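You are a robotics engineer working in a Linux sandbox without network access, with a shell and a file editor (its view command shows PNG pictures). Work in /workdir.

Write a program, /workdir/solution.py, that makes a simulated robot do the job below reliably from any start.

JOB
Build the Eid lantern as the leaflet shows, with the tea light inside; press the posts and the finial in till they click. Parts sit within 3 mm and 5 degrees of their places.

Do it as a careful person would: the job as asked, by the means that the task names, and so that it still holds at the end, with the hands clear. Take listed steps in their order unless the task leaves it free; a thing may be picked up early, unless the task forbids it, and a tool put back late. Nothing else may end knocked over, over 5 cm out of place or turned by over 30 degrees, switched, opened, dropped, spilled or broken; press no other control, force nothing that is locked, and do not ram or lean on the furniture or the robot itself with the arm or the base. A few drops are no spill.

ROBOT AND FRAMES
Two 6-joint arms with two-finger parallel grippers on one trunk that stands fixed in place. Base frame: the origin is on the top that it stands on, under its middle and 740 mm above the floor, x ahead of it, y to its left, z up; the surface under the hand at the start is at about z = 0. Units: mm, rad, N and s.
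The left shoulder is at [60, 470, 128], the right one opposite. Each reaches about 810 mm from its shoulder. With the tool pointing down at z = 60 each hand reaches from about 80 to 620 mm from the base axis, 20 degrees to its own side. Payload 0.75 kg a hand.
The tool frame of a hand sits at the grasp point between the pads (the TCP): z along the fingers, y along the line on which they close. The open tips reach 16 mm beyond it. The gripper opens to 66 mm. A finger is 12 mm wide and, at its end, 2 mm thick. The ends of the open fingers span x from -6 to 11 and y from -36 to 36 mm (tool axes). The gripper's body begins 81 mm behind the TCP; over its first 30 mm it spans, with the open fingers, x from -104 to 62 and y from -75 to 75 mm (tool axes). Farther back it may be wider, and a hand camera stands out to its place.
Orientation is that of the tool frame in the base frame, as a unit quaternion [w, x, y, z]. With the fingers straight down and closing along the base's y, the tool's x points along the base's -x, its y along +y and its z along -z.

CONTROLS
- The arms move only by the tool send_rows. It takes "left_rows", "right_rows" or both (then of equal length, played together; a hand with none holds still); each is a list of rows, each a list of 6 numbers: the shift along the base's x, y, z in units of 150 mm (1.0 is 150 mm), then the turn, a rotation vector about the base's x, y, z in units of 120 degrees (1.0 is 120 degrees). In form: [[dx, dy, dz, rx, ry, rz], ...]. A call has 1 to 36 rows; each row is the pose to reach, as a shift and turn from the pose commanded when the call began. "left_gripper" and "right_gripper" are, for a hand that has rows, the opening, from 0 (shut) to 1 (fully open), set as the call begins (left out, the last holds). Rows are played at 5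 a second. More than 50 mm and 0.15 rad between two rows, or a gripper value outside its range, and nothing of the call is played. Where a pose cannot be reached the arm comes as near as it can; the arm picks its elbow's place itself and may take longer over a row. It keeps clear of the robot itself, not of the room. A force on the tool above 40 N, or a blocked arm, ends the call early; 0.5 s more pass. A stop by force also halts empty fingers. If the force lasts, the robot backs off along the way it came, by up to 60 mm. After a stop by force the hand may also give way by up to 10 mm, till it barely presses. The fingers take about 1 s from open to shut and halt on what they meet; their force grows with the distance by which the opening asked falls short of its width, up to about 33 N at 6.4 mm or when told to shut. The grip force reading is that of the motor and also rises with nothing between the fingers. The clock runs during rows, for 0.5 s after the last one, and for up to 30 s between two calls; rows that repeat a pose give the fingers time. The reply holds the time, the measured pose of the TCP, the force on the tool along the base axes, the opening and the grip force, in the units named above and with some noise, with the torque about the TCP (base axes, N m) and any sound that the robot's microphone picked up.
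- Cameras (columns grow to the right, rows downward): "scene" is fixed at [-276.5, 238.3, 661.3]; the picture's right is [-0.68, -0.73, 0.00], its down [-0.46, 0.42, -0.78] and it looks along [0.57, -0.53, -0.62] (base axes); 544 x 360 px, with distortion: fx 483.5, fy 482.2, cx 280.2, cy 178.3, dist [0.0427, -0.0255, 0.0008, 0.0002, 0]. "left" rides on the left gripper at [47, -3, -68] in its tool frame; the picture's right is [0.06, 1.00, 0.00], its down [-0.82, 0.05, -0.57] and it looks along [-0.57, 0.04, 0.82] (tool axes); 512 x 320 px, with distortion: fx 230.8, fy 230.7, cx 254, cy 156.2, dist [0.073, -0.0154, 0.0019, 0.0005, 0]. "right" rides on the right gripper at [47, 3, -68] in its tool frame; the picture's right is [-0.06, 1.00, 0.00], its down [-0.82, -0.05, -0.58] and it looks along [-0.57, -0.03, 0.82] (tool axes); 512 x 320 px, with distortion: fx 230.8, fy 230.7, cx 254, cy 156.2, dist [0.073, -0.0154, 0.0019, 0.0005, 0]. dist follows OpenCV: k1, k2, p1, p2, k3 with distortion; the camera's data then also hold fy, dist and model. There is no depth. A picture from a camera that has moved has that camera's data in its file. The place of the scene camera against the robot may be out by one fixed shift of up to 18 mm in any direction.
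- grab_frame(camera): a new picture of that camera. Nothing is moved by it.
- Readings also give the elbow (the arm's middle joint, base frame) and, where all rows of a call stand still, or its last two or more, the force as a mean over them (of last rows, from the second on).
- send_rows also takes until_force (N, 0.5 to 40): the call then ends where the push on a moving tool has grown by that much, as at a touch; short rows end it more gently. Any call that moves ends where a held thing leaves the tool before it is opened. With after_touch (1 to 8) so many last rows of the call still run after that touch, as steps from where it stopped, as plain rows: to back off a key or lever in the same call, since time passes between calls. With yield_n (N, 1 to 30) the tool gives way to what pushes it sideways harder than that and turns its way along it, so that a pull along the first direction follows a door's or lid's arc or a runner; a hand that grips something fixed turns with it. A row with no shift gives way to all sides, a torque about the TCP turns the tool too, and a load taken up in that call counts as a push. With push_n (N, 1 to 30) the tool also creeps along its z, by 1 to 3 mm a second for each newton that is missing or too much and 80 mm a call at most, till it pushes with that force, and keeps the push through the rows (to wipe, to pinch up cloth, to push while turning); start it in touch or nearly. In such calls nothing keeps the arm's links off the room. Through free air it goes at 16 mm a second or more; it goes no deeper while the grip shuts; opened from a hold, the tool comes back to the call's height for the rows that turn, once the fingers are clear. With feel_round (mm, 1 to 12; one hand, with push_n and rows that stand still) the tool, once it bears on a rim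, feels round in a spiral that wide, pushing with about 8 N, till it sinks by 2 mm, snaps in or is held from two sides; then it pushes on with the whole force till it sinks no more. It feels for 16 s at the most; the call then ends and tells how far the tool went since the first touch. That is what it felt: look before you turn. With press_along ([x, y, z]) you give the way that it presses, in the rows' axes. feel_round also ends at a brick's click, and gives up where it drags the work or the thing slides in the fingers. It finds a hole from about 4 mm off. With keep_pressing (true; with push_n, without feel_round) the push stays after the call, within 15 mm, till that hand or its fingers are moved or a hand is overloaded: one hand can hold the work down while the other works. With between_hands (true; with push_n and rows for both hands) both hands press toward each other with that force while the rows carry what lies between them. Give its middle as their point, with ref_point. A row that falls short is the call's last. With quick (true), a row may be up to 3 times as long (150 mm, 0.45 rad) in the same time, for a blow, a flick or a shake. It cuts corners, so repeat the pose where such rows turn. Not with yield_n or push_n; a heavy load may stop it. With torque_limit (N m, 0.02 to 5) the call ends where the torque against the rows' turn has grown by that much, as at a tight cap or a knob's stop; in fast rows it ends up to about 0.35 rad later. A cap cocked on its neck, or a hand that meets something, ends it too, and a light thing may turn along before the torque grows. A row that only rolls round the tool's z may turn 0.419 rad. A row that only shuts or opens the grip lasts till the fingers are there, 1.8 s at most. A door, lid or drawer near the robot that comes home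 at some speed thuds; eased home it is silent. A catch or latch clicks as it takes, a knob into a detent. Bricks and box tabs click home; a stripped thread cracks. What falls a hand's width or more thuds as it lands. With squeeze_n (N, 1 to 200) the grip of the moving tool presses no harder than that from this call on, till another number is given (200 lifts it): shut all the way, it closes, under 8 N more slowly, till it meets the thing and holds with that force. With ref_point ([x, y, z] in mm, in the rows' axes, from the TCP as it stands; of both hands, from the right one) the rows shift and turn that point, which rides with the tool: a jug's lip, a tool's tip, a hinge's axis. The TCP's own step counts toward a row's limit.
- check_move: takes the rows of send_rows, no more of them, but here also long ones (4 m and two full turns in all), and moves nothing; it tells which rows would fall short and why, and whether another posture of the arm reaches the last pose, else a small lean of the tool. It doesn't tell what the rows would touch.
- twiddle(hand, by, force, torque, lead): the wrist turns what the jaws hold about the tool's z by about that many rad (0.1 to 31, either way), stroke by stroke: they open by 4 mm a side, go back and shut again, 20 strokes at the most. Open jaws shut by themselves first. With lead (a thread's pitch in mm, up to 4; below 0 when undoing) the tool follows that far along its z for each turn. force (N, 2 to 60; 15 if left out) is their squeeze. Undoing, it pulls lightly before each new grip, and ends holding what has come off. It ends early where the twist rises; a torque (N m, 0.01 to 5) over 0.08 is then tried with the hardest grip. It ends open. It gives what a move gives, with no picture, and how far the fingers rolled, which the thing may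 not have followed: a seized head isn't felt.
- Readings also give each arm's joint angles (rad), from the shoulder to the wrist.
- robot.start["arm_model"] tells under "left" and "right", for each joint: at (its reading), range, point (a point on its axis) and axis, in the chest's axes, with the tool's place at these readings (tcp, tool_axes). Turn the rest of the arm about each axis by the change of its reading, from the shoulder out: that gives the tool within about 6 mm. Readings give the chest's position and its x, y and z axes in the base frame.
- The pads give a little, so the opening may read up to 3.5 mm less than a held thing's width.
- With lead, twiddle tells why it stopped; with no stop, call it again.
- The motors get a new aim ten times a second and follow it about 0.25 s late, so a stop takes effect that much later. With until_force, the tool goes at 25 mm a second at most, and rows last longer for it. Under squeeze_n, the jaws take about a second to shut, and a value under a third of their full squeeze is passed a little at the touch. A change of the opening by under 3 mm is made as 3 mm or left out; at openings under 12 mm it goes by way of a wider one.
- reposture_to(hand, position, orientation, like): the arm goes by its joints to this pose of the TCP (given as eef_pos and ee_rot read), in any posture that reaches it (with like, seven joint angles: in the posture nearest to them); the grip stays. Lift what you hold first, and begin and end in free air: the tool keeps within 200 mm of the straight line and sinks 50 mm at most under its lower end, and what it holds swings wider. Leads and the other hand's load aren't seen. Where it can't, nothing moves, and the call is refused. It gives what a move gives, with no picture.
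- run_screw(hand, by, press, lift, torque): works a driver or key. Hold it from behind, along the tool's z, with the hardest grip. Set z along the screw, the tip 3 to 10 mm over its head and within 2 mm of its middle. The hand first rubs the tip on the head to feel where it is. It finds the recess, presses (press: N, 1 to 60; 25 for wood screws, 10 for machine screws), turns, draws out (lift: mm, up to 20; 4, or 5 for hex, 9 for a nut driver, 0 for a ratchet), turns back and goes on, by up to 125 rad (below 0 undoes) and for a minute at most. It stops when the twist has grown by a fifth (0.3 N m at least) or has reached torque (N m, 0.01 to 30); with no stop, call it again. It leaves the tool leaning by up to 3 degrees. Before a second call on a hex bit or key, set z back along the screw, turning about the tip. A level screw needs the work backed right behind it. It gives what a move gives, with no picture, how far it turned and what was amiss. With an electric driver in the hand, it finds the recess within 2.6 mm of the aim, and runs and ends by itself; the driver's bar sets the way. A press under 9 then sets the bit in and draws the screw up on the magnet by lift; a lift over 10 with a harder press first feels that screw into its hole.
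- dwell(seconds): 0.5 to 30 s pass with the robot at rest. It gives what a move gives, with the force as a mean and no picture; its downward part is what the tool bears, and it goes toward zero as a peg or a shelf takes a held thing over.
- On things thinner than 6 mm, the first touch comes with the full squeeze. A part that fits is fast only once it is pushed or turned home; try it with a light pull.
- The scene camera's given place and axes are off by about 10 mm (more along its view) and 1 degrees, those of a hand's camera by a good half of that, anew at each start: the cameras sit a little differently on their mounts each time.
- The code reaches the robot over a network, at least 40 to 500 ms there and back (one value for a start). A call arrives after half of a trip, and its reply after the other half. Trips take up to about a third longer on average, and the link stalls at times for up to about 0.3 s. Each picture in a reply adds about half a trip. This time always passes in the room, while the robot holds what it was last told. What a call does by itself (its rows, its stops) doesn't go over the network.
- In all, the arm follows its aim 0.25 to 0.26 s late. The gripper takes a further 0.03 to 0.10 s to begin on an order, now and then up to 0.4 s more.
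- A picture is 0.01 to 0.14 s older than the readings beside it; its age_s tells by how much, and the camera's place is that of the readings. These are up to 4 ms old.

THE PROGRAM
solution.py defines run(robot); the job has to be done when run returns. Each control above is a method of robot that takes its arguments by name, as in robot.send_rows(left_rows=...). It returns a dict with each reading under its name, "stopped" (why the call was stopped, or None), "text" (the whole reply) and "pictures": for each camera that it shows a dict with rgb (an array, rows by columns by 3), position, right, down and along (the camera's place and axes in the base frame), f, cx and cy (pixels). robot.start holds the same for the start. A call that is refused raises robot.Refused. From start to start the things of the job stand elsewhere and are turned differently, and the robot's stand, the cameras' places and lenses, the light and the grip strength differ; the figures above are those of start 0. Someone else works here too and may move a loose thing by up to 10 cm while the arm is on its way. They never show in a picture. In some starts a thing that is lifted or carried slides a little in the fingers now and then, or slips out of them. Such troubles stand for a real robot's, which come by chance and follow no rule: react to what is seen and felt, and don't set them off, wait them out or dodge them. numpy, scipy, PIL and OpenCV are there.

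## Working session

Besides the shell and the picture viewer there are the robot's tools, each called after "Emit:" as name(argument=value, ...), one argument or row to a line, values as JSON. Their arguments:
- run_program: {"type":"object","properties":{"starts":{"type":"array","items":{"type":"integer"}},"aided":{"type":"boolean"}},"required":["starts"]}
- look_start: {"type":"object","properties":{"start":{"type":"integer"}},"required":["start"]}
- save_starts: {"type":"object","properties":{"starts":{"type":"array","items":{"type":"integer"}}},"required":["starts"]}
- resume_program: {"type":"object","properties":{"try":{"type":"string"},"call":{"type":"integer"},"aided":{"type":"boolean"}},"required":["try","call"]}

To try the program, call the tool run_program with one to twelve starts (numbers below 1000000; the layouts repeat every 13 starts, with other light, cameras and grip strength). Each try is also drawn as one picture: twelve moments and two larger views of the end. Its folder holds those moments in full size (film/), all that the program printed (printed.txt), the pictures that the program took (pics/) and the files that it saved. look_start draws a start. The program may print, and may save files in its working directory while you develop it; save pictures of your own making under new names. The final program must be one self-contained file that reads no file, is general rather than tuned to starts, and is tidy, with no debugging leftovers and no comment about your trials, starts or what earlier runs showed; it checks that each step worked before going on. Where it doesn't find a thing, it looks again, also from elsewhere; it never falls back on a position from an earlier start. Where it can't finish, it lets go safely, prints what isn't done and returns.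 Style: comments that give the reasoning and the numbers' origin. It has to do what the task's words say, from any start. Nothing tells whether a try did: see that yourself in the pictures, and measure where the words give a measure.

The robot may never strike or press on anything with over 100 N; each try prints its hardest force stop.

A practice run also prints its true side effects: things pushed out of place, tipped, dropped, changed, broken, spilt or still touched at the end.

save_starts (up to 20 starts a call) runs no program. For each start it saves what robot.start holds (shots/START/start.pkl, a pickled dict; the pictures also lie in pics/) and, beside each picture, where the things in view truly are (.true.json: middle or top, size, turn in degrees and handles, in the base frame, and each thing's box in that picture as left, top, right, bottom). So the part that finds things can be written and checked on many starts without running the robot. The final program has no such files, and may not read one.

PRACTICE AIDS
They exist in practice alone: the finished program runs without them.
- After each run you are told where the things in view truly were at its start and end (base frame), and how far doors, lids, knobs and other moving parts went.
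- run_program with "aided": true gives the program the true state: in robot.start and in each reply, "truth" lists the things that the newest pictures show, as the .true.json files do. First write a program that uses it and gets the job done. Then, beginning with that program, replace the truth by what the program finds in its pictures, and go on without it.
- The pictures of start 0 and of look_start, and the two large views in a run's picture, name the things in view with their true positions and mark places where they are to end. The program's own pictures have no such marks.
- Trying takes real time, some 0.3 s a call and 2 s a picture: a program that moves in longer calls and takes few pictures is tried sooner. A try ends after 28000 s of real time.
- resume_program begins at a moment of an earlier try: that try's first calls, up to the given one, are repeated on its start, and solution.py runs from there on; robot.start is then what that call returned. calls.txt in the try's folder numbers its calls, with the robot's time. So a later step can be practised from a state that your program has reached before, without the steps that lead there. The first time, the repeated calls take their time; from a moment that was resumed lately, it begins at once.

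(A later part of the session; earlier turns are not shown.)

Emit:
run_program(
  starts=[3001,3002,3003,3004,3005,3006,3007,3008,3009,3010,3011,3012],
  aided=false,
)

```text
start 3001: the program ran to its end; ended at 597 s after 416 calls; force stops 0; side effects: none; picture: runs/062_start3001/film.png
truly, at the start (base frame, mm): lantern base middle [402.0, -250.0, 11.0], turned -7.0 degrees; green lantern panel middle [416.0, -57.0, 57.0], turned -91.0 degrees; purple lantern panel middle [382.0, -57.0, 57.0], turned -91.0 degrees; purple lantern panel middle [314.0, -56.0, 57.0], turned -91.0 degrees; green lantern panel middle [348.0, -56.0, 57.0], turned -91.0 degrees; battery tea light middle [409.0, -365.0, 26.0], turned -110.0 degrees; lantern roof middle [167.0, -213.0, 31.0], turned -14.0 degrees; lantern post middle [208.0, -27.0, 65.0], turned -91.0 degrees; lantern post middle [208.0, -83.0, 65.0], turned -91.0 degrees; lantern post middle [263.0, -27.0, 65.0], turned -91.0 degrees; lantern post middle [263.0, -83.0, 65.0], turned -91.0 degrees; crescent finial middle [373.0, -458.0, 17.0], turned 154.0 degrees; green t-shirt middle [304.0, 208.0, 23.0], its own corners (two of the hem, then the upper outer ends) [[215.0, 188.0, 2.0], [285.0, 129.0, 15.0], [359.0, 120.0, 11.0], [269.0, 309.0, 1.0]], the middle of its top edge [411.0, 175.0, 14.0], 24% lying open; lantern parts board middle [308.0, -423.0, 10.0], turned -94.0 degrees; lantern leaflet middle [604.0, -239.0, 133.0], turned -90.0 degrees; lantern parts rack middle [303.0, -56.0, 11.0], turned -91.0 degrees
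truly, at the end (base frame, mm): lantern base middle [394.0, -253.0, 11.0], turned -9.0 degrees; green lantern panel middle [401.0, -211.0, 67.0], turned 171.0 degrees; purple lantern panel middle [353.0, -246.0, 67.0], turned -99.0 degrees; lantern roof middle [394.0, -254.0, 142.0], turned -10.0 degrees; lantern post middle [346.0, -288.0, 62.0], turned 170.0 degrees; lantern post middle [359.0, -205.0, 62.0], turned -99.0 degrees; lantern post middle [442.0, -218.0, 62.0], turned 171.0 degrees; crescent finial middle [394.0, -254.0, 186.0], turned -10.0 degrees; green t-shirt middle [304.0, 208.0, 23.0], its own corners (two of the hem, then the upper outer ends) [[215.0, 188.0, 2.0], [285.0, 129.0, 15.0], [359.0, 120.0, 11.0], [269.0, 309.0, 1.0]], the middle of its top edge [411.0, 175.0, 14.0], 24% lying open; lantern leaflet middle [604.0, -239.0, 133.0], turned -90.0 degrees; lantern parts rack middle [303.0, -57.0, 11.0], turned -91.0 degrees; lantern parts board middle [309.0, -423.0, 10.0], turned -94.0 degrees
The lantern is built.

start 3002: the program ran to its end; ended at 605 s after 412 calls; force stops 0; side effects: none; picture: runs/062_start3002/film.png
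truly, at the start (base frame, mm): lantern base middle [285.0, -191.0, 11.0], turned 174.0 degrees; green lantern panel middle [417.0, -26.0, 57.0], turned -101.0 degrees; purple lantern panel middle [384.0, -19.0, 57.0], turned -101.0 degrees; purple lantern panel middle [317.0, -6.0, 57.0], turned -101.0 degrees; green lantern panel middle [350.0, -12.0, 57.0], turned -101.0 degrees; battery tea light middle [93.0, -231.0, 18.0], turned -60.0 degrees; lantern roof middle [327.0, -416.0, 39.0], turned -116.0 degrees; lantern post middle [219.0, 42.0, 65.0], turned -101.0 degrees; lantern post middle [208.0, -13.0, 65.0], turned -101.0 degrees; lantern post middle [273.0, 32.0, 65.0], turned -101.0 degrees; lantern post middle [262.0, -23.0, 65.0], turned -101.0 degrees; crescent finial middle [392.0, -230.0, 9.0], turned 143.0 degrees; lantern parts rack middle [306.0, -4.0, 11.0], turned -101.0 degrees; lantern parts board middle [311.0, -390.0, 10.0], turned -88.0 degrees; green t-shirt middle [254.0, 258.0, 23.0], its own corners (two of the hem, then the upper outer ends) [[165.0, 238.0, 2.0], [235.0, 179.0, 15.0], [309.0, 170.0, 11.0], [219.0, 359.0, 1.0]], the middle of its top edge [361.0, 225.0, 14.0], 24% lying open; lantern leaflet middle [569.0, -170.0, 133.0], turned -90.0 degrees
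truly, at the end (base frame, mm): lantern base middle [279.0, -194.0, 11.0], turned 174.0 degrees; green lantern panel middle [320.0, -198.0, 67.0], turned -95.0 degrees; purple lantern panel middle [274.0, -236.0, 67.0], turned 175.0 degrees; purple lantern panel middle [283.0, -152.0, 67.0], turned 174.0 degrees; green lantern panel middle [237.0, -189.0, 67.0], turned -95.0 degrees; lantern roof middle [280.0, -194.0, 142.0], turned -6.0 degrees; lantern post middle [233.0, -232.0, 62.0], turned -96.0 degrees; lantern post middle [241.0, -148.0, 62.0], turned -95.0 degrees; lantern post middle [316.0, -240.0, 62.0], turned -95.0 degrees; lantern post middle [325.0, -156.0, 62.0], turned -95.0 degrees; crescent finial middle [280.0, -194.0, 186.0], turned -96.0 degrees; green t-shirt middle [254.0, 258.0, 23.0], its own corners (two of the hem, then the upper outer ends) [[165.0, 238.0, 2.0], [235.0, 179.0, 15.0], [309.0, 170.0, 11.0], [219.0, 359.0, 1.0]], the middle of its top edge [361.0, 225.0, 14.0], 24% lying open; lantern parts rack middle [307.0, -4.0, 11.0], turned -101.0 degrees; lantern parts board middle [311.0, -390.0, 10.0], turned -88.0 degrees
The lantern is built.

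start 3003: the program ran to its end; ended at 570 s after 396 calls; force stops 0; side effects: none; picture: runs/062_start3003/film.png
truly, at the start (base frame, mm): lantern base middle [360.0, -145.0, 11.0], turned -20.0 degrees; green lantern panel middle [330.0, 8.0, 57.0], turned -94.0 degrees; purple lantern panel middle [296.0, 11.0, 57.0], turned -94.0 degrees; purple lantern panel middle [228.0, 16.0, 57.0], turned -94.0 degrees; green lantern panel middle [262.0, 14.0, 57.0], turned -94.0 degrees; battery tea light middle [132.0, -168.0, 18.0], turned -154.0 degrees; lantern roof middle [304.0, -445.0, 37.0], turned -145.0 degrees; lantern post middle [125.0, 53.0, 65.0], turned -94.0 degrees; lantern post middle [121.0, -3.0, 65.0], turned -94.0 degrees; lantern post middle [180.0, 48.0, 65.0], turned -94.0 degrees; lantern post middle [176.0, -8.0, 65.0], turned -94.0 degrees; crescent finial middle [378.0, -266.0, 9.0], turned 87.0 degrees; lantern parts rack middle [218.0, 17.0, 11.0], turned -94.0 degrees; lantern parts board middle [282.0, -347.0, 10.0], turned -95.0 degrees; lantern leaflet middle [569.0, -170.0, 133.0], turned -90.0 degrees; green t-shirt middle [254.0, 258.0, 23.0], its own corners (two of the hem, then the upper outer ends) [[165.0, 238.0, 2.0], [235.0, 179.0, 15.0], [309.0, 170.0, 11.0], [219.0, 359.0, 1.0]], the middle of its top edge [361.0, 225.0, 14.0], 24% lying open
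truly, at the end (base frame, mm): lantern base middle [358.0, -150.0, 11.0], turned -22.0 degrees; green lantern panel middle [397.0, -165.0, 67.0], turned -112.0 degrees; purple lantern panel middle [342.0, -188.0, 67.0], turned 158.0 degrees; purple lantern panel middle [374.0, -111.0, 67.0], turned 158.0 degrees; green lantern panel middle [319.0, -133.0, 67.0], turned -113.0 degrees; lantern roof middle [358.0, -150.0, 142.0], turned -113.0 degrees; lantern post middle [303.0, -173.0, 62.0], turned -113.0 degrees; lantern post middle [335.0, -95.0, 62.0], turned -113.0 degrees; lantern post middle [413.0, -127.0, 62.0], turned -112.0 degrees; crescent finial middle [358.0, -150.0, 186.0], turned 67.0 degrees; lantern leaflet middle [569.0, -170.0, 133.0], turned -90.0 degrees; green t-shirt middle [254.0, 258.0, 23.0], its own corners (two of the hem, then the upper outer ends) [[165.0, 238.0, 2.0], [235.0, 179.0, 15.0], [309.0, 170.0, 11.0], [219.0, 359.0, 1.0]], the middle of its top edge [361.0, 225.0, 14.0], 24% lying open; lantern parts board middle [282.0, -347.0, 10.0], turned -95.0 degrees; lantern parts rack middle [218.0, 16.0, 11.0], turned -94.0 degrees
The lantern is built.

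start 3004: the program ran to its end; ended at 602 s after 390 calls; force stops 0; side effects: none; picture: runs/062_start3004/film.png
truly, at the start (base frame, mm): lantern base middle [344.0, -171.0, 11.0], turned -43.0 degrees; green lantern panel middle [431.0, 12.0, 57.0], turned -87.0 degrees; purple lantern panel middle [397.0, 10.0, 57.0], turned -87.0 degrees; purple lantern panel middle [329.0, 5.0, 57.0], turned -87.0 degrees; green lantern panel middle [363.0, 7.0, 57.0], turned -87.0 degrees; battery tea light middle [475.0, -136.0, 18.0], turned -58.0 degrees; lantern roof middle [409.0, -403.0, 37.0], turned -2.0 degrees; lantern post middle [222.0, 27.0, 65.0], turned -87.0 degrees; lantern post middle [225.0, -29.0, 65.0], turned -87.0 degrees; lantern post middle [277.0, 30.0, 65.0], turned -87.0 degrees; lantern post middle [280.0, -26.0, 65.0], turned -87.0 degrees; crescent finial middle [302.0, -471.0, 17.0], turned 158.0 degrees; lantern parts rack middle [318.0, 5.0, 11.0], turned -87.0 degrees; green t-shirt middle [304.0, 208.0, 23.0], its own corners (two of the hem, then the upper outer ends) [[215.0, 188.0, 2.0], [285.0, 129.0, 15.0], [359.0, 120.0, 11.0], [269.0, 309.0, 1.0]], the middle of its top edge [411.0, 175.0, 14.0], 24% lying open; lantern parts board middle [288.0, -455.0, 10.0], turned -88.0 degrees; lantern leaflet middle [618.0, -236.0, 133.0], turned -90.0 degrees
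truly, at the end (base frame, mm): lantern base middle [340.0, -175.0, 11.0], turned -45.0 degrees; green lantern panel middle [369.0, -205.0, 67.0], turned -135.0 degrees; purple lantern panel middle [309.0, -205.0, 67.0], turned -45.0 degrees; purple lantern panel middle [369.0, -146.0, 67.0], turned 135.0 degrees; green lantern panel middle [310.0, -145.0, 67.0], turned -135.0 degrees; battery tea light middle [340.0, -176.0, 36.0], turned -2.0 degrees; lantern roof middle [340.0, -175.0, 142.0], turned 45.0 degrees; lantern post middle [280.0, -175.0, 62.0], turned -135.0 degrees; lantern post middle [340.0, -116.0, 62.0], turned -135.0 degrees; lantern post middle [340.0, -235.0, 62.0], turned -135.0 degrees; lantern post middle [399.0, -175.0, 62.0], turned -135.0 degrees; crescent finial middle [340.0, -175.0, 186.0], turned 45.0 degrees; green t-shirt middle [304.0, 208.0, 23.0], its own corners (two of the hem, then the upper outer ends) [[215.0, 188.0, 2.0], [285.0, 129.0, 15.0], [359.0, 120.0, 11.0], [269.0, 309.0, 1.0]], the middle of its top edge [411.0, 175.0, 14.0], 24% lying open; lantern parts rack middle [318.0, 5.0, 11.0], turned -87.0 degrees; lantern leaflet middle [618.0, -236.0, 133.0], turned -90.0 degrees
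The lantern is built.

start 3005: the program ran to its end; ended at 576 s after 393 calls; force stops 0; side effects: none; picture: runs/062_start3005/film.png
truly, at the start (base frame, mm): lantern base middle [330.0, -213.0, 11.0], turned 171.0 degrees; green lantern panel middle [420.0, 38.0, 57.0], turned -67.0 degrees; purple lantern panel middle [389.0, 25.0, 57.0], turned -67.0 degrees; purple lantern panel middle [326.0, -2.0, 57.0], turned -67.0 degrees; green lantern panel middle [357.0, 11.0, 57.0], turned -67.0 degrees; battery tea light middle [229.0, -354.0, 26.0], turned -151.0 degrees; lantern roof middle [423.0, -448.0, 39.0], turned 1.0 degrees; lantern post middle [218.0, -18.0, 65.0], turned -67.0 degrees; lantern post middle [240.0, -69.0, 65.0], turned -67.0 degrees; lantern post middle [269.0, 4.0, 65.0], turned -67.0 degrees; lantern post middle [291.0, -48.0, 65.0], turned -67.0 degrees; crescent finial middle [151.0, -272.0, 9.0], turned 148.0 degrees; lantern parts board middle [322.0, -439.0, 10.0], turned -98.0 degrees; lantern leaflet middle [619.0, -220.0, 133.0], turned -90.0 degrees; green t-shirt middle [304.0, 208.0, 23.0], its own corners (two of the hem, then the upper outer ends) [[215.0, 188.0, 2.0], [285.0, 129.0, 15.0], [359.0, 120.0, 11.0], [269.0, 309.0, 1.0]], the middle of its top edge [411.0, 175.0, 14.0], 24% lying open; lantern parts rack middle [316.0, -6.0, 11.0], turned -67.0 degrees
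truly, at the end (base frame, mm): lantern base middle [325.0, -216.0, 11.0], turned 173.0 degrees; purple lantern panel middle [331.0, -174.0, 67.0], turned 173.0 degrees; green lantern panel middle [284.0, -210.0, 67.0], turned -97.0 degrees; lantern roof middle [326.0, -216.0, 142.0], turned 83.0 degrees; lantern post middle [278.0, -252.0, 62.0], turned -7.0 degrees; lantern post middle [289.0, -169.0, 62.0], turned -7.0 degrees; lantern post middle [372.0, -179.0, 62.0], turned -6.0 degrees; crescent finial middle [326.0, -216.0, 186.0], turned -97.0 degrees; green t-shirt middle [304.0, 208.0, 23.0], its own corners (two of the hem, then the upper outer ends) [[215.0, 188.0, 2.0], [285.0, 129.0, 15.0], [359.0, 120.0, 11.0], [269.0, 309.0, 1.0]], the middle of its top edge [411.0, 175.0, 14.0], 24% lying open; lantern parts rack middle [316.0, -7.0, 11.0], turned -67.0 degrees; lantern parts board middle [322.0, -439.0, 10.0], turned -98.0 degrees
The lantern is built.

start 3006: the program ran to its end; ended at 624 s after 408 calls; force stops 0; side effects: none; picture: runs/062_start3006/film.png
truly, at the start (base frame, mm): lantern base middle [425.0, -204.0, 11.0], turned 83.0 degrees; green lantern panel middle [356.0, 36.0, 57.0], turned -66.0 degrees; purple lantern panel middle [325.0, 22.0, 57.0], turned -66.0 degrees; purple lantern panel middle [263.0, -6.0, 57.0], turned -66.0 degrees; green lantern panel middle [294.0, 8.0, 57.0], turned -66.0 degrees; battery tea light middle [200.0, -520.0, 18.0], turned -153.0 degrees; lantern roof middle [191.0, -316.0, 37.0], turned -117.0 degrees; lantern post middle [155.0, -24.0, 65.0], turned -66.0 degrees; lantern post middle [178.0, -75.0, 65.0], turned -66.0 degrees; lantern post middle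 [205.0, -1.0, 65.0], turned -66.0 degrees; lantern post middle [228.0, -52.0, 65.0], turned -66.0 degrees; crescent finial middle [311.0, -223.0, 9.0], turned -28.0 degrees; lantern parts board middle [289.0, -397.0, 10.0], turned -93.0 degrees; lantern leaflet middle [619.0, -220.0, 133.0], turned -90.0 degrees; green t-shirt middle [304.0, 208.0, 23.0], its own corners (two of the hem, then the upper outer ends) [[215.0, 188.0, 2.0], [285.0, 129.0, 15.0], [359.0, 120.0, 11.0], [269.0, 309.0, 1.0]], the middle of its top edge [411.0, 175.0, 14.0], 24% lying open; lantern parts rack middle [253.0, -10.0, 11.0], turned -66.0 degrees
truly, at the end (base frame, mm): lantern base middle [425.0, -203.0, 11.0], turned 86.0 degrees; green lantern panel middle [428.0, -161.0, 67.0], turned 176.0 degrees; purple lantern panel middle [383.0, -199.0, 67.0], turned -94.0 degrees; lantern roof middle [426.0, -203.0, 142.0], turned 176.0 degrees; lantern post middle [380.0, -242.0, 62.0], turned 176.0 degrees; lantern post middle [386.0, -158.0, 62.0], turned -95.0 degrees; lantern post middle [463.0, -248.0, 62.0], turned 176.0 degrees; lantern post middle [470.0, -164.0, 62.0], turned -94.0 degrees; crescent finial middle [425.0, -203.0, 186.0], turned -5.0 degrees; green t-shirt middle [304.0, 208.0, 23.0], its own corners (two of the hem, then the upper outer ends) [[215.0, 188.0, 2.0], [285.0, 129.0, 15.0], [359.0, 120.0, 11.0], [269.0, 309.0, 1.0]], the middle of its top edge [411.0, 175.0, 14.0], 24% lying open; lantern leaflet middle [619.0, -220.0, 133.0], turned -90.0 degrees; lantern parts board middle [289.0, -397.0, 10.0], turned -93.0 degrees
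The lantern is built.

start 3007: the program ran to its end; ended at 727 s after 349 calls; force stops 0; side effects: none; picture: runs/062_start3007/film.png
truly, at the start (base frame, mm): lantern base middle [281.0, -191.0, 11.0], turned 177.0 degrees; green lantern panel middle [462.0, -46.0, 57.0], turned -96.0 degrees; purple lantern panel middle [428.0, -43.0, 57.0], turned -96.0 degrees; purple lantern panel middle [360.0, -36.0, 57.0], turned -96.0 degrees; green lantern panel middle [394.0, -40.0, 57.0], turned -96.0 degrees; battery tea light middle [349.0, -537.0, 18.0], turned -109.0 degrees; lantern roof middle [376.0, -325.0, 39.0], turned -88.0 degrees; lantern post middle [258.0, 2.0, 65.0], turned -96.0 degrees; lantern post middle [252.0, -54.0, 65.0], turned -96.0 degrees; lantern post middle [312.0, -4.0, 65.0], turned -96.0 degrees; lantern post middle [307.0, -59.0, 65.0], turned -96.0 degrees; crescent finial middle [203.0, -482.0, 9.0], turned 40.0 degrees; lantern parts board middle [325.0, -405.0, 10.0], turned -90.0 degrees; lantern leaflet middle [612.0, -211.0, 133.0], turned -92.0 degrees; lantern parts rack middle [349.0, -35.0, 11.0], turned -96.0 degrees; green t-shirt middle [304.0, 208.0, 23.0], its own corners (two of the hem, then the upper outer ends) [[215.0, 188.0, 2.0], [285.0, 129.0, 15.0], [359.0, 120.0, 11.0], [269.0, 309.0, 1.0]], the middle of its top edge [411.0, 175.0, 14.0], 24% lying open
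truly, at the end (base frame, mm): lantern base middle [271.0, -200.0, 11.0], turned 179.0 degrees; purple lantern panel middle [270.0, -242.0, 67.0], turned 179.0 degrees; purple lantern panel middle [271.0, -159.0, 67.0], turned 179.0 degrees; green lantern panel middle [229.0, -200.0, 67.0], turned -90.0 degrees; lantern roof middle [271.0, -200.0, 142.0], turned -90.0 degrees; lantern post middle [228.0, -242.0, 62.0], turned -91.0 degrees; lantern post middle [229.0, -158.0, 62.0], turned -92.0 degrees; lantern post middle [312.0, -243.0, 62.0], turned -90.0 degrees; lantern post middle [313.0, -159.0, 62.0], turned -90.0 degrees; crescent finial middle [203.0, -482.0, 9.0], turned 40.0 degrees; green t-shirt middle [304.0, 208.0, 23.0], its own corners (two of the hem, then the upper outer ends) [[215.0, 188.0, 2.0], [285.0, 129.0, 15.0], [359.0, 120.0, 11.0], [269.0, 309.0, 1.0]], the middle of its top edge [411.0, 175.0, 14.0], 24% lying open; lantern parts board middle [325.0, -405.0, 10.0], turned -90.0 degrees
Stopped: the hand finds no way to take the finial. Not in place: finial.

start 3008: the program ran to its end; ended at 569 s after 397 calls; force stops 0; side effects: none; picture: runs/062_start3008/film.png
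truly, at the start (base frame, mm): lantern base middle [274.0, -146.0, 11.0], turned 178.0 degrees; green lantern panel middle [318.0, 32.0, 57.0], turned -89.0 degrees; purple lantern panel middle [284.0, 31.0, 57.0], turned -89.0 degrees; purple lantern panel middle [216.0, 31.0, 57.0], turned -89.0 degrees; green lantern panel middle [250.0, 31.0, 57.0], turned -89.0 degrees; battery tea light middle [409.0, -84.0, 18.0], turned -82.0 degrees; lantern roof middle [350.0, -438.0, 37.0], turned -121.0 degrees; lantern post middle [110.0, 57.0, 65.0], turned -89.0 degrees; lantern post middle [111.0, 1.0, 65.0], turned -89.0 degrees; lantern post middle [165.0, 58.0, 65.0], turned -89.0 degrees; lantern post middle [166.0, 2.0, 65.0], turned -89.0 degrees; crescent finial middle [93.0, -329.0, 9.0], turned 139.0 degrees; lantern parts board middle [272.0, -367.0, 10.0], turned -68.0 degrees; green t-shirt middle [254.0, 258.0, 23.0], its own corners (two of the hem, then the upper outer ends) [[165.0, 238.0, 2.0], [235.0, 179.0, 15.0], [309.0, 170.0, 11.0], [219.0, 359.0, 1.0]], the middle of its top edge [361.0, 225.0, 14.0], 24% lying open; lantern leaflet middle [560.0, -200.0, 133.0], turned -92.0 degrees
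truly, at the end (base frame, mm): lantern base middle [269.0, -157.0, 11.0], turned 176.0 degrees; purple lantern panel middle [272.0, -115.0, 67.0], turned 176.0 degrees; green lantern panel middle [227.0, -154.0, 67.0], turned -94.0 degrees; lantern roof middle [268.0, -156.0, 142.0], turned -4.0 degrees; lantern post middle [225.0, -196.0, 62.0], turned -93.0 degrees; lantern post middle [230.0, -112.0, 62.0], turned -94.0 degrees; lantern post middle [314.0, -117.0, 62.0], turned -94.0 degrees; crescent finial middle [268.0, -156.0, 186.0], turned -95.0 degrees; green t-shirt middle [254.0, 258.0, 23.0], its own corners (two of the hem, then the upper outer ends) [[165.0, 238.0, 2.0], [235.0, 179.0, 15.0], [309.0, 170.0, 11.0], [219.0, 359.0, 1.0]], the middle of its top edge [361.0, 225.0, 14.0], 24% lying open; lantern parts rack middle [205.0, 31.0, 11.0], turned -89.0 degrees; lantern parts board middle [272.0, -367.0, 10.0], turned -68.0 degrees
The lantern is built.

start 3009: the program ran to its end; ended at 629 s after 391 calls; force stops 0; side effects: none; picture: runs/062_start3009/film.png
truly, at the start (base frame, mm): lantern base middle [338.0, -187.0, 11.0], turned -96.0 degrees; green lantern panel middle [402.0, 19.0, 57.0], turned -95.0 degrees; purple lantern panel middle [368.0, 22.0, 57.0], turned -95.0 degrees; purple lantern panel middle [300.0, 28.0, 57.0], turned -95.0 degrees; green lantern panel middle [334.0, 25.0, 57.0], turned -95.0 degrees; battery tea light middle [145.0, -158.0, 18.0], turned 165.0 degrees; lantern roof middle [319.0, -487.0, 37.0], turned -119.0 degrees; lantern post middle [198.0, 65.0, 65.0], turned -95.0 degrees; lantern post middle [193.0, 10.0, 65.0], turned -95.0 degrees; lantern post middle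 [252.0, 60.0, 65.0], turned -95.0 degrees; lantern post middle [247.0, 5.0, 65.0], turned -95.0 degrees; crescent finial middle [353.0, -373.0, 17.0], turned -174.0 degrees; lantern parts board middle [280.0, -383.0, 10.0], turned -113.0 degrees; green t-shirt middle [304.0, 258.0, 23.0], its own corners (two of the hem, then the upper outer ends) [[215.0, 238.0, 2.0], [285.0, 179.0, 15.0], [359.0, 170.0, 11.0], [269.0, 359.0, 1.0]], the middle of its top edge [411.0, 225.0, 14.0], 24% lying open; lantern leaflet middle [587.0, -236.0, 133.0], turned -90.0 degrees
truly, at the end (base frame, mm): lantern base middle [333.0, -192.0, 11.0], turned -95.0 degrees; purple lantern panel middle [337.0, -150.0, 67.0], turned 175.0 degrees; green lantern panel middle [291.0, -188.0, 67.0], turned -95.0 degrees; lantern roof middle [333.0, -193.0, 142.0], turned -5.0 degrees; lantern post middle [287.0, -230.0, 62.0], turned -95.0 degrees; lantern post middle [295.0, -147.0, 62.0], turned -96.0 degrees; lantern post middle [379.0, -154.0, 62.0], turned -96.0 degrees; crescent finial middle [333.0, -193.0, 186.0], turned 84.0 degrees; green t-shirt middle [304.0, 258.0, 23.0], its own corners (two of the hem, then the upper outer ends) [[215.0, 238.0, 2.0], [285.0, 179.0, 15.0], [359.0, 170.0, 11.0], [269.0, 359.0, 1.0]], the middle of its top edge [411.0, 225.0, 14.0], 24% lying open; lantern parts board middle [281.0, -382.0, 10.0], turned -113.0 degrees; lantern parts rack middle [290.0, 29.0, 11.0], turned -95.0 degrees; lantern leaflet middle [587.0, -236.0, 133.0], turned -90.0 degrees
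The lantern is built.

start 3010: the program ran to its end; ended at 660 s after 419 calls; force stops 0; side effects: none; picture: runs/062_start3010/film.png
truly, at the start (base frame, mm): lantern base middle [372.0, -252.0, 11.0], turned 140.0 degrees; green lantern panel middle [381.0, -18.0, 57.0], turned -94.0 degrees; purple lantern panel middle [347.0, -16.0, 57.0], turned -94.0 degrees; purple lantern panel middle [279.0, -11.0, 57.0], turned -94.0 degrees; green lantern panel middle [313.0, -13.0, 57.0], turned -94.0 degrees; battery tea light middle [127.0, -339.0, 18.0], turned 2.0 degrees; lantern roof middle [384.0, -474.0, 39.0], turned 73.0 degrees; lantern post middle [175.0, 24.0, 65.0], turned -94.0 degrees; lantern post middle [172.0, -32.0, 65.0], turned -94.0 degrees; lantern post middle [230.0, 20.0, 65.0], turned -94.0 degrees; lantern post middle [226.0, -36.0, 65.0], turned -94.0 degrees; crescent finial middle [233.0, -281.0, 9.0], turned -175.0 degrees; lantern parts board middle [313.0, -444.0, 10.0], turned -92.0 degrees; green t-shirt middle [304.0, 208.0, 23.0], its own corners (two of the hem, then the upper outer ends) [[215.0, 188.0, 2.0], [285.0, 129.0, 15.0], [359.0, 120.0, 11.0], [269.0, 309.0, 1.0]], the middle of its top edge [411.0, 175.0, 14.0], 24% lying open; lantern leaflet middle [584.0, -268.0, 133.0], turned -91.0 degrees
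truly, at the end (base frame, mm): lantern base middle [365.0, -257.0, 11.0], turned 140.0 degrees; purple lantern panel middle [392.0, -224.0, 67.0], turned 140.0 degrees; green lantern panel middle [333.0, -230.0, 67.0], turned -130.0 degrees; lantern roof middle [364.0, -256.0, 142.0], turned 140.0 degrees; lantern post middle [305.0, -261.0, 62.0], turned -130.0 degrees; lantern post middle [360.0, -197.0, 62.0], turned -130.0 degrees; lantern post middle [424.0, -252.0, 62.0], turned -130.0 degrees; crescent finial middle [364.0, -255.0, 186.0], turned -130.0 degrees; lantern leaflet middle [584.0, -268.0, 133.0], turned -91.0 degrees; green t-shirt middle [304.0, 208.0, 23.0], its own corners (two of the hem, then the upper outer ends) [[215.0, 188.0, 2.0], [285.0, 129.0, 15.0], [359.0, 120.0, 11.0], [269.0, 309.0, 1.0]], the middle of its top edge [411.0, 175.0, 14.0], 24% lying open; lantern parts board middle [313.0, -444.0, 10.0], turned -92.0 degrees
The lantern is built.

start 3011: the program ran to its end; ended at 749 s after 476 calls; force stops 0; side effects: none; picture: runs/062_start3011/film.png
truly, at the start (base frame, mm): lantern base middle [281.0, -224.0, 11.0], turned -102.0 degrees; green lantern panel middle [381.0, -55.0, 57.0], turned -106.0 degrees; purple lantern panel middle [348.0, -45.0, 57.0], turned -106.0 degrees; purple lantern panel middle [283.0, -26.0, 57.0], turned -106.0 degrees; green lantern panel middle [316.0, -35.0, 57.0], turned -106.0 degrees; battery tea light middle [397.0, -202.0, 18.0], turned -54.0 degrees; lantern roof middle [386.0, -456.0, 37.0], turned 0.0 degrees; lantern post middle [190.0, 31.0, 65.0], turned -106.0 degrees; lantern post middle [174.0, -23.0, 65.0], turned -106.0 degrees; lantern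 post middle [242.0, 16.0, 65.0], turned -106.0 degrees; lantern post middle [226.0, -38.0, 65.0], turned -106.0 degrees; crescent finial middle [459.0, -276.0, 9.0], turned 101.0 degrees; lantern parts rack middle [273.0, -23.0, 11.0], turned -106.0 degrees; lantern parts board middle [295.0, -395.0, 10.0], turned -96.0 degrees; green t-shirt middle [304.0, 208.0, 23.0], its own corners (two of the hem, then the upper outer ends) [[215.0, 188.0, 2.0], [285.0, 129.0, 15.0], [359.0, 120.0, 11.0], [269.0, 309.0, 1.0]], the middle of its top edge [411.0, 175.0, 14.0], 24% lying open; lantern leaflet middle [605.0, -221.0, 133.0], turned -90.0 degrees
truly, at the end (base frame, mm): lantern base middle [276.0, -229.0, 11.0], turned -100.0 degrees; green lantern panel middle [317.0, -236.0, 67.0], turned -100.0 degrees; purple lantern panel middle [268.0, -270.0, 67.0], turned 170.0 degrees; purple lantern panel middle [283.0, -187.0, 67.0], turned 170.0 degrees; green lantern panel middle [234.0, -221.0, 67.0], turned -101.0 degrees; battery tea light middle [276.0, -228.0, 36.0], turned -32.0 degrees; lantern roof middle [275.0, -228.0, 142.0], turned 80.0 degrees; lantern post middle [227.0, -262.0, 62.0], turned -100.0 degrees; lantern post middle [242.0, -180.0, 62.0], turned -101.0 degrees; lantern post middle [309.0, -278.0, 62.0], turned -100.0 degrees; lantern post middle [324.0, -195.0, 62.0], turned -101.0 degrees; crescent finial middle [276.0, -228.0, 186.0], turned -101.0 degrees; green t-shirt middle [304.0, 208.0, 23.0], its own corners (two of the hem, then the upper outer ends) [[215.0, 188.0, 2.0], [285.0, 129.0, 15.0], [359.0, 120.0, 11.0], [269.0, 309.0, 1.0]], the middle of its top edge [411.0, 175.0, 14.0], 24% lying open; lantern parts rack middle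 [273.0, -23.0, 11.0], turned -106.0 degrees; lantern parts board middle [295.0, -395.0, 10.0], turned -96.0 degrees
The lantern is built.

start 3012: the program ran to its end; ended at 583 s after 382 calls; force stops 0; side effects: none; picture: runs/062_start3012/film.png
truly, at the start (base frame, mm): lantern base middle [367.0, -228.0, 11.0], turned 6.0 degrees; green lantern panel middle [350.0, -14.0, 57.0], turned -79.0 degrees; purple lantern panel middle [317.0, -20.0, 57.0], turned -79.0 degrees; purple lantern panel middle [250.0, -34.0, 57.0], turned -79.0 degrees; green lantern panel middle [283.0, -27.0, 57.0], turned -79.0 degrees; battery tea light middle [239.0, -374.0, 26.0], turned 86.0 degrees; lantern roof middle [387.0, -434.0, 39.0], turned 162.0 degrees; lantern post middle [141.0, -27.0, 65.0], turned -79.0 degrees; lantern post middle [152.0, -82.0, 65.0], turned -79.0 degrees; lantern post middle [195.0, -16.0, 65.0], turned -79.0 degrees; lantern post middle [206.0, -71.0, 65.0], turned -79.0 degrees; crescent finial middle [270.0, -523.0, 9.0], turned 141.0 degrees; lantern parts board middle [280.0, -409.0, 10.0], turned -90.0 degrees; green t-shirt middle [304.0, 208.0, 23.0], its own corners (two of the hem, then the upper outer ends) [[215.0, 188.0, 2.0], [285.0, 129.0, 15.0], [359.0, 120.0, 11.0], [269.0, 309.0, 1.0]], the middle of its top edge [411.0, 175.0, 14.0], 24% lying open; lantern leaflet middle [619.0, -220.0, 133.0], turned -90.0 degrees; lantern parts rack middle [240.0, -36.0, 11.0], turned -79.0 degrees
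truly, at the end (base frame, mm): lantern base middle [360.0, -232.0, 11.0], turned 3.0 degrees; green lantern panel middle [358.0, -190.0, 67.0], turned -178.0 degrees; purple lantern panel middle [318.0, -234.0, 67.0], turned -87.0 degrees; lantern roof middle [359.0, -231.0, 142.0], turned -177.0 degrees; lantern post middle [320.0, -276.0, 62.0], turned -177.0 degrees; lantern post middle [316.0, -192.0, 62.0], turned -178.0 degrees; lantern post middle [400.0, -188.0, 62.0], turned -178.0 degrees; crescent finial middle [359.0, -231.0, 186.0], turned -178.0 degrees; green t-shirt middle [304.0, 208.0, 23.0], its own corners (two of the hem, then the upper outer ends) [[215.0, 188.0, 2.0], [285.0, 129.0, 15.0], [359.0, 120.0, 11.0], [269.0, 309.0, 1.0]], the middle of its top edge [411.0, 175.0, 14.0], 24% lying open; lantern parts rack middle [239.0, -37.0, 11.0], turned -79.0 degrees; lantern leaflet middle [619.0, -220.0, 133.0], turned -90.0 degrees; lantern parts board middle [280.0, -409.0, 10.0], turned -90.0 degrees
The lantern is built.
```

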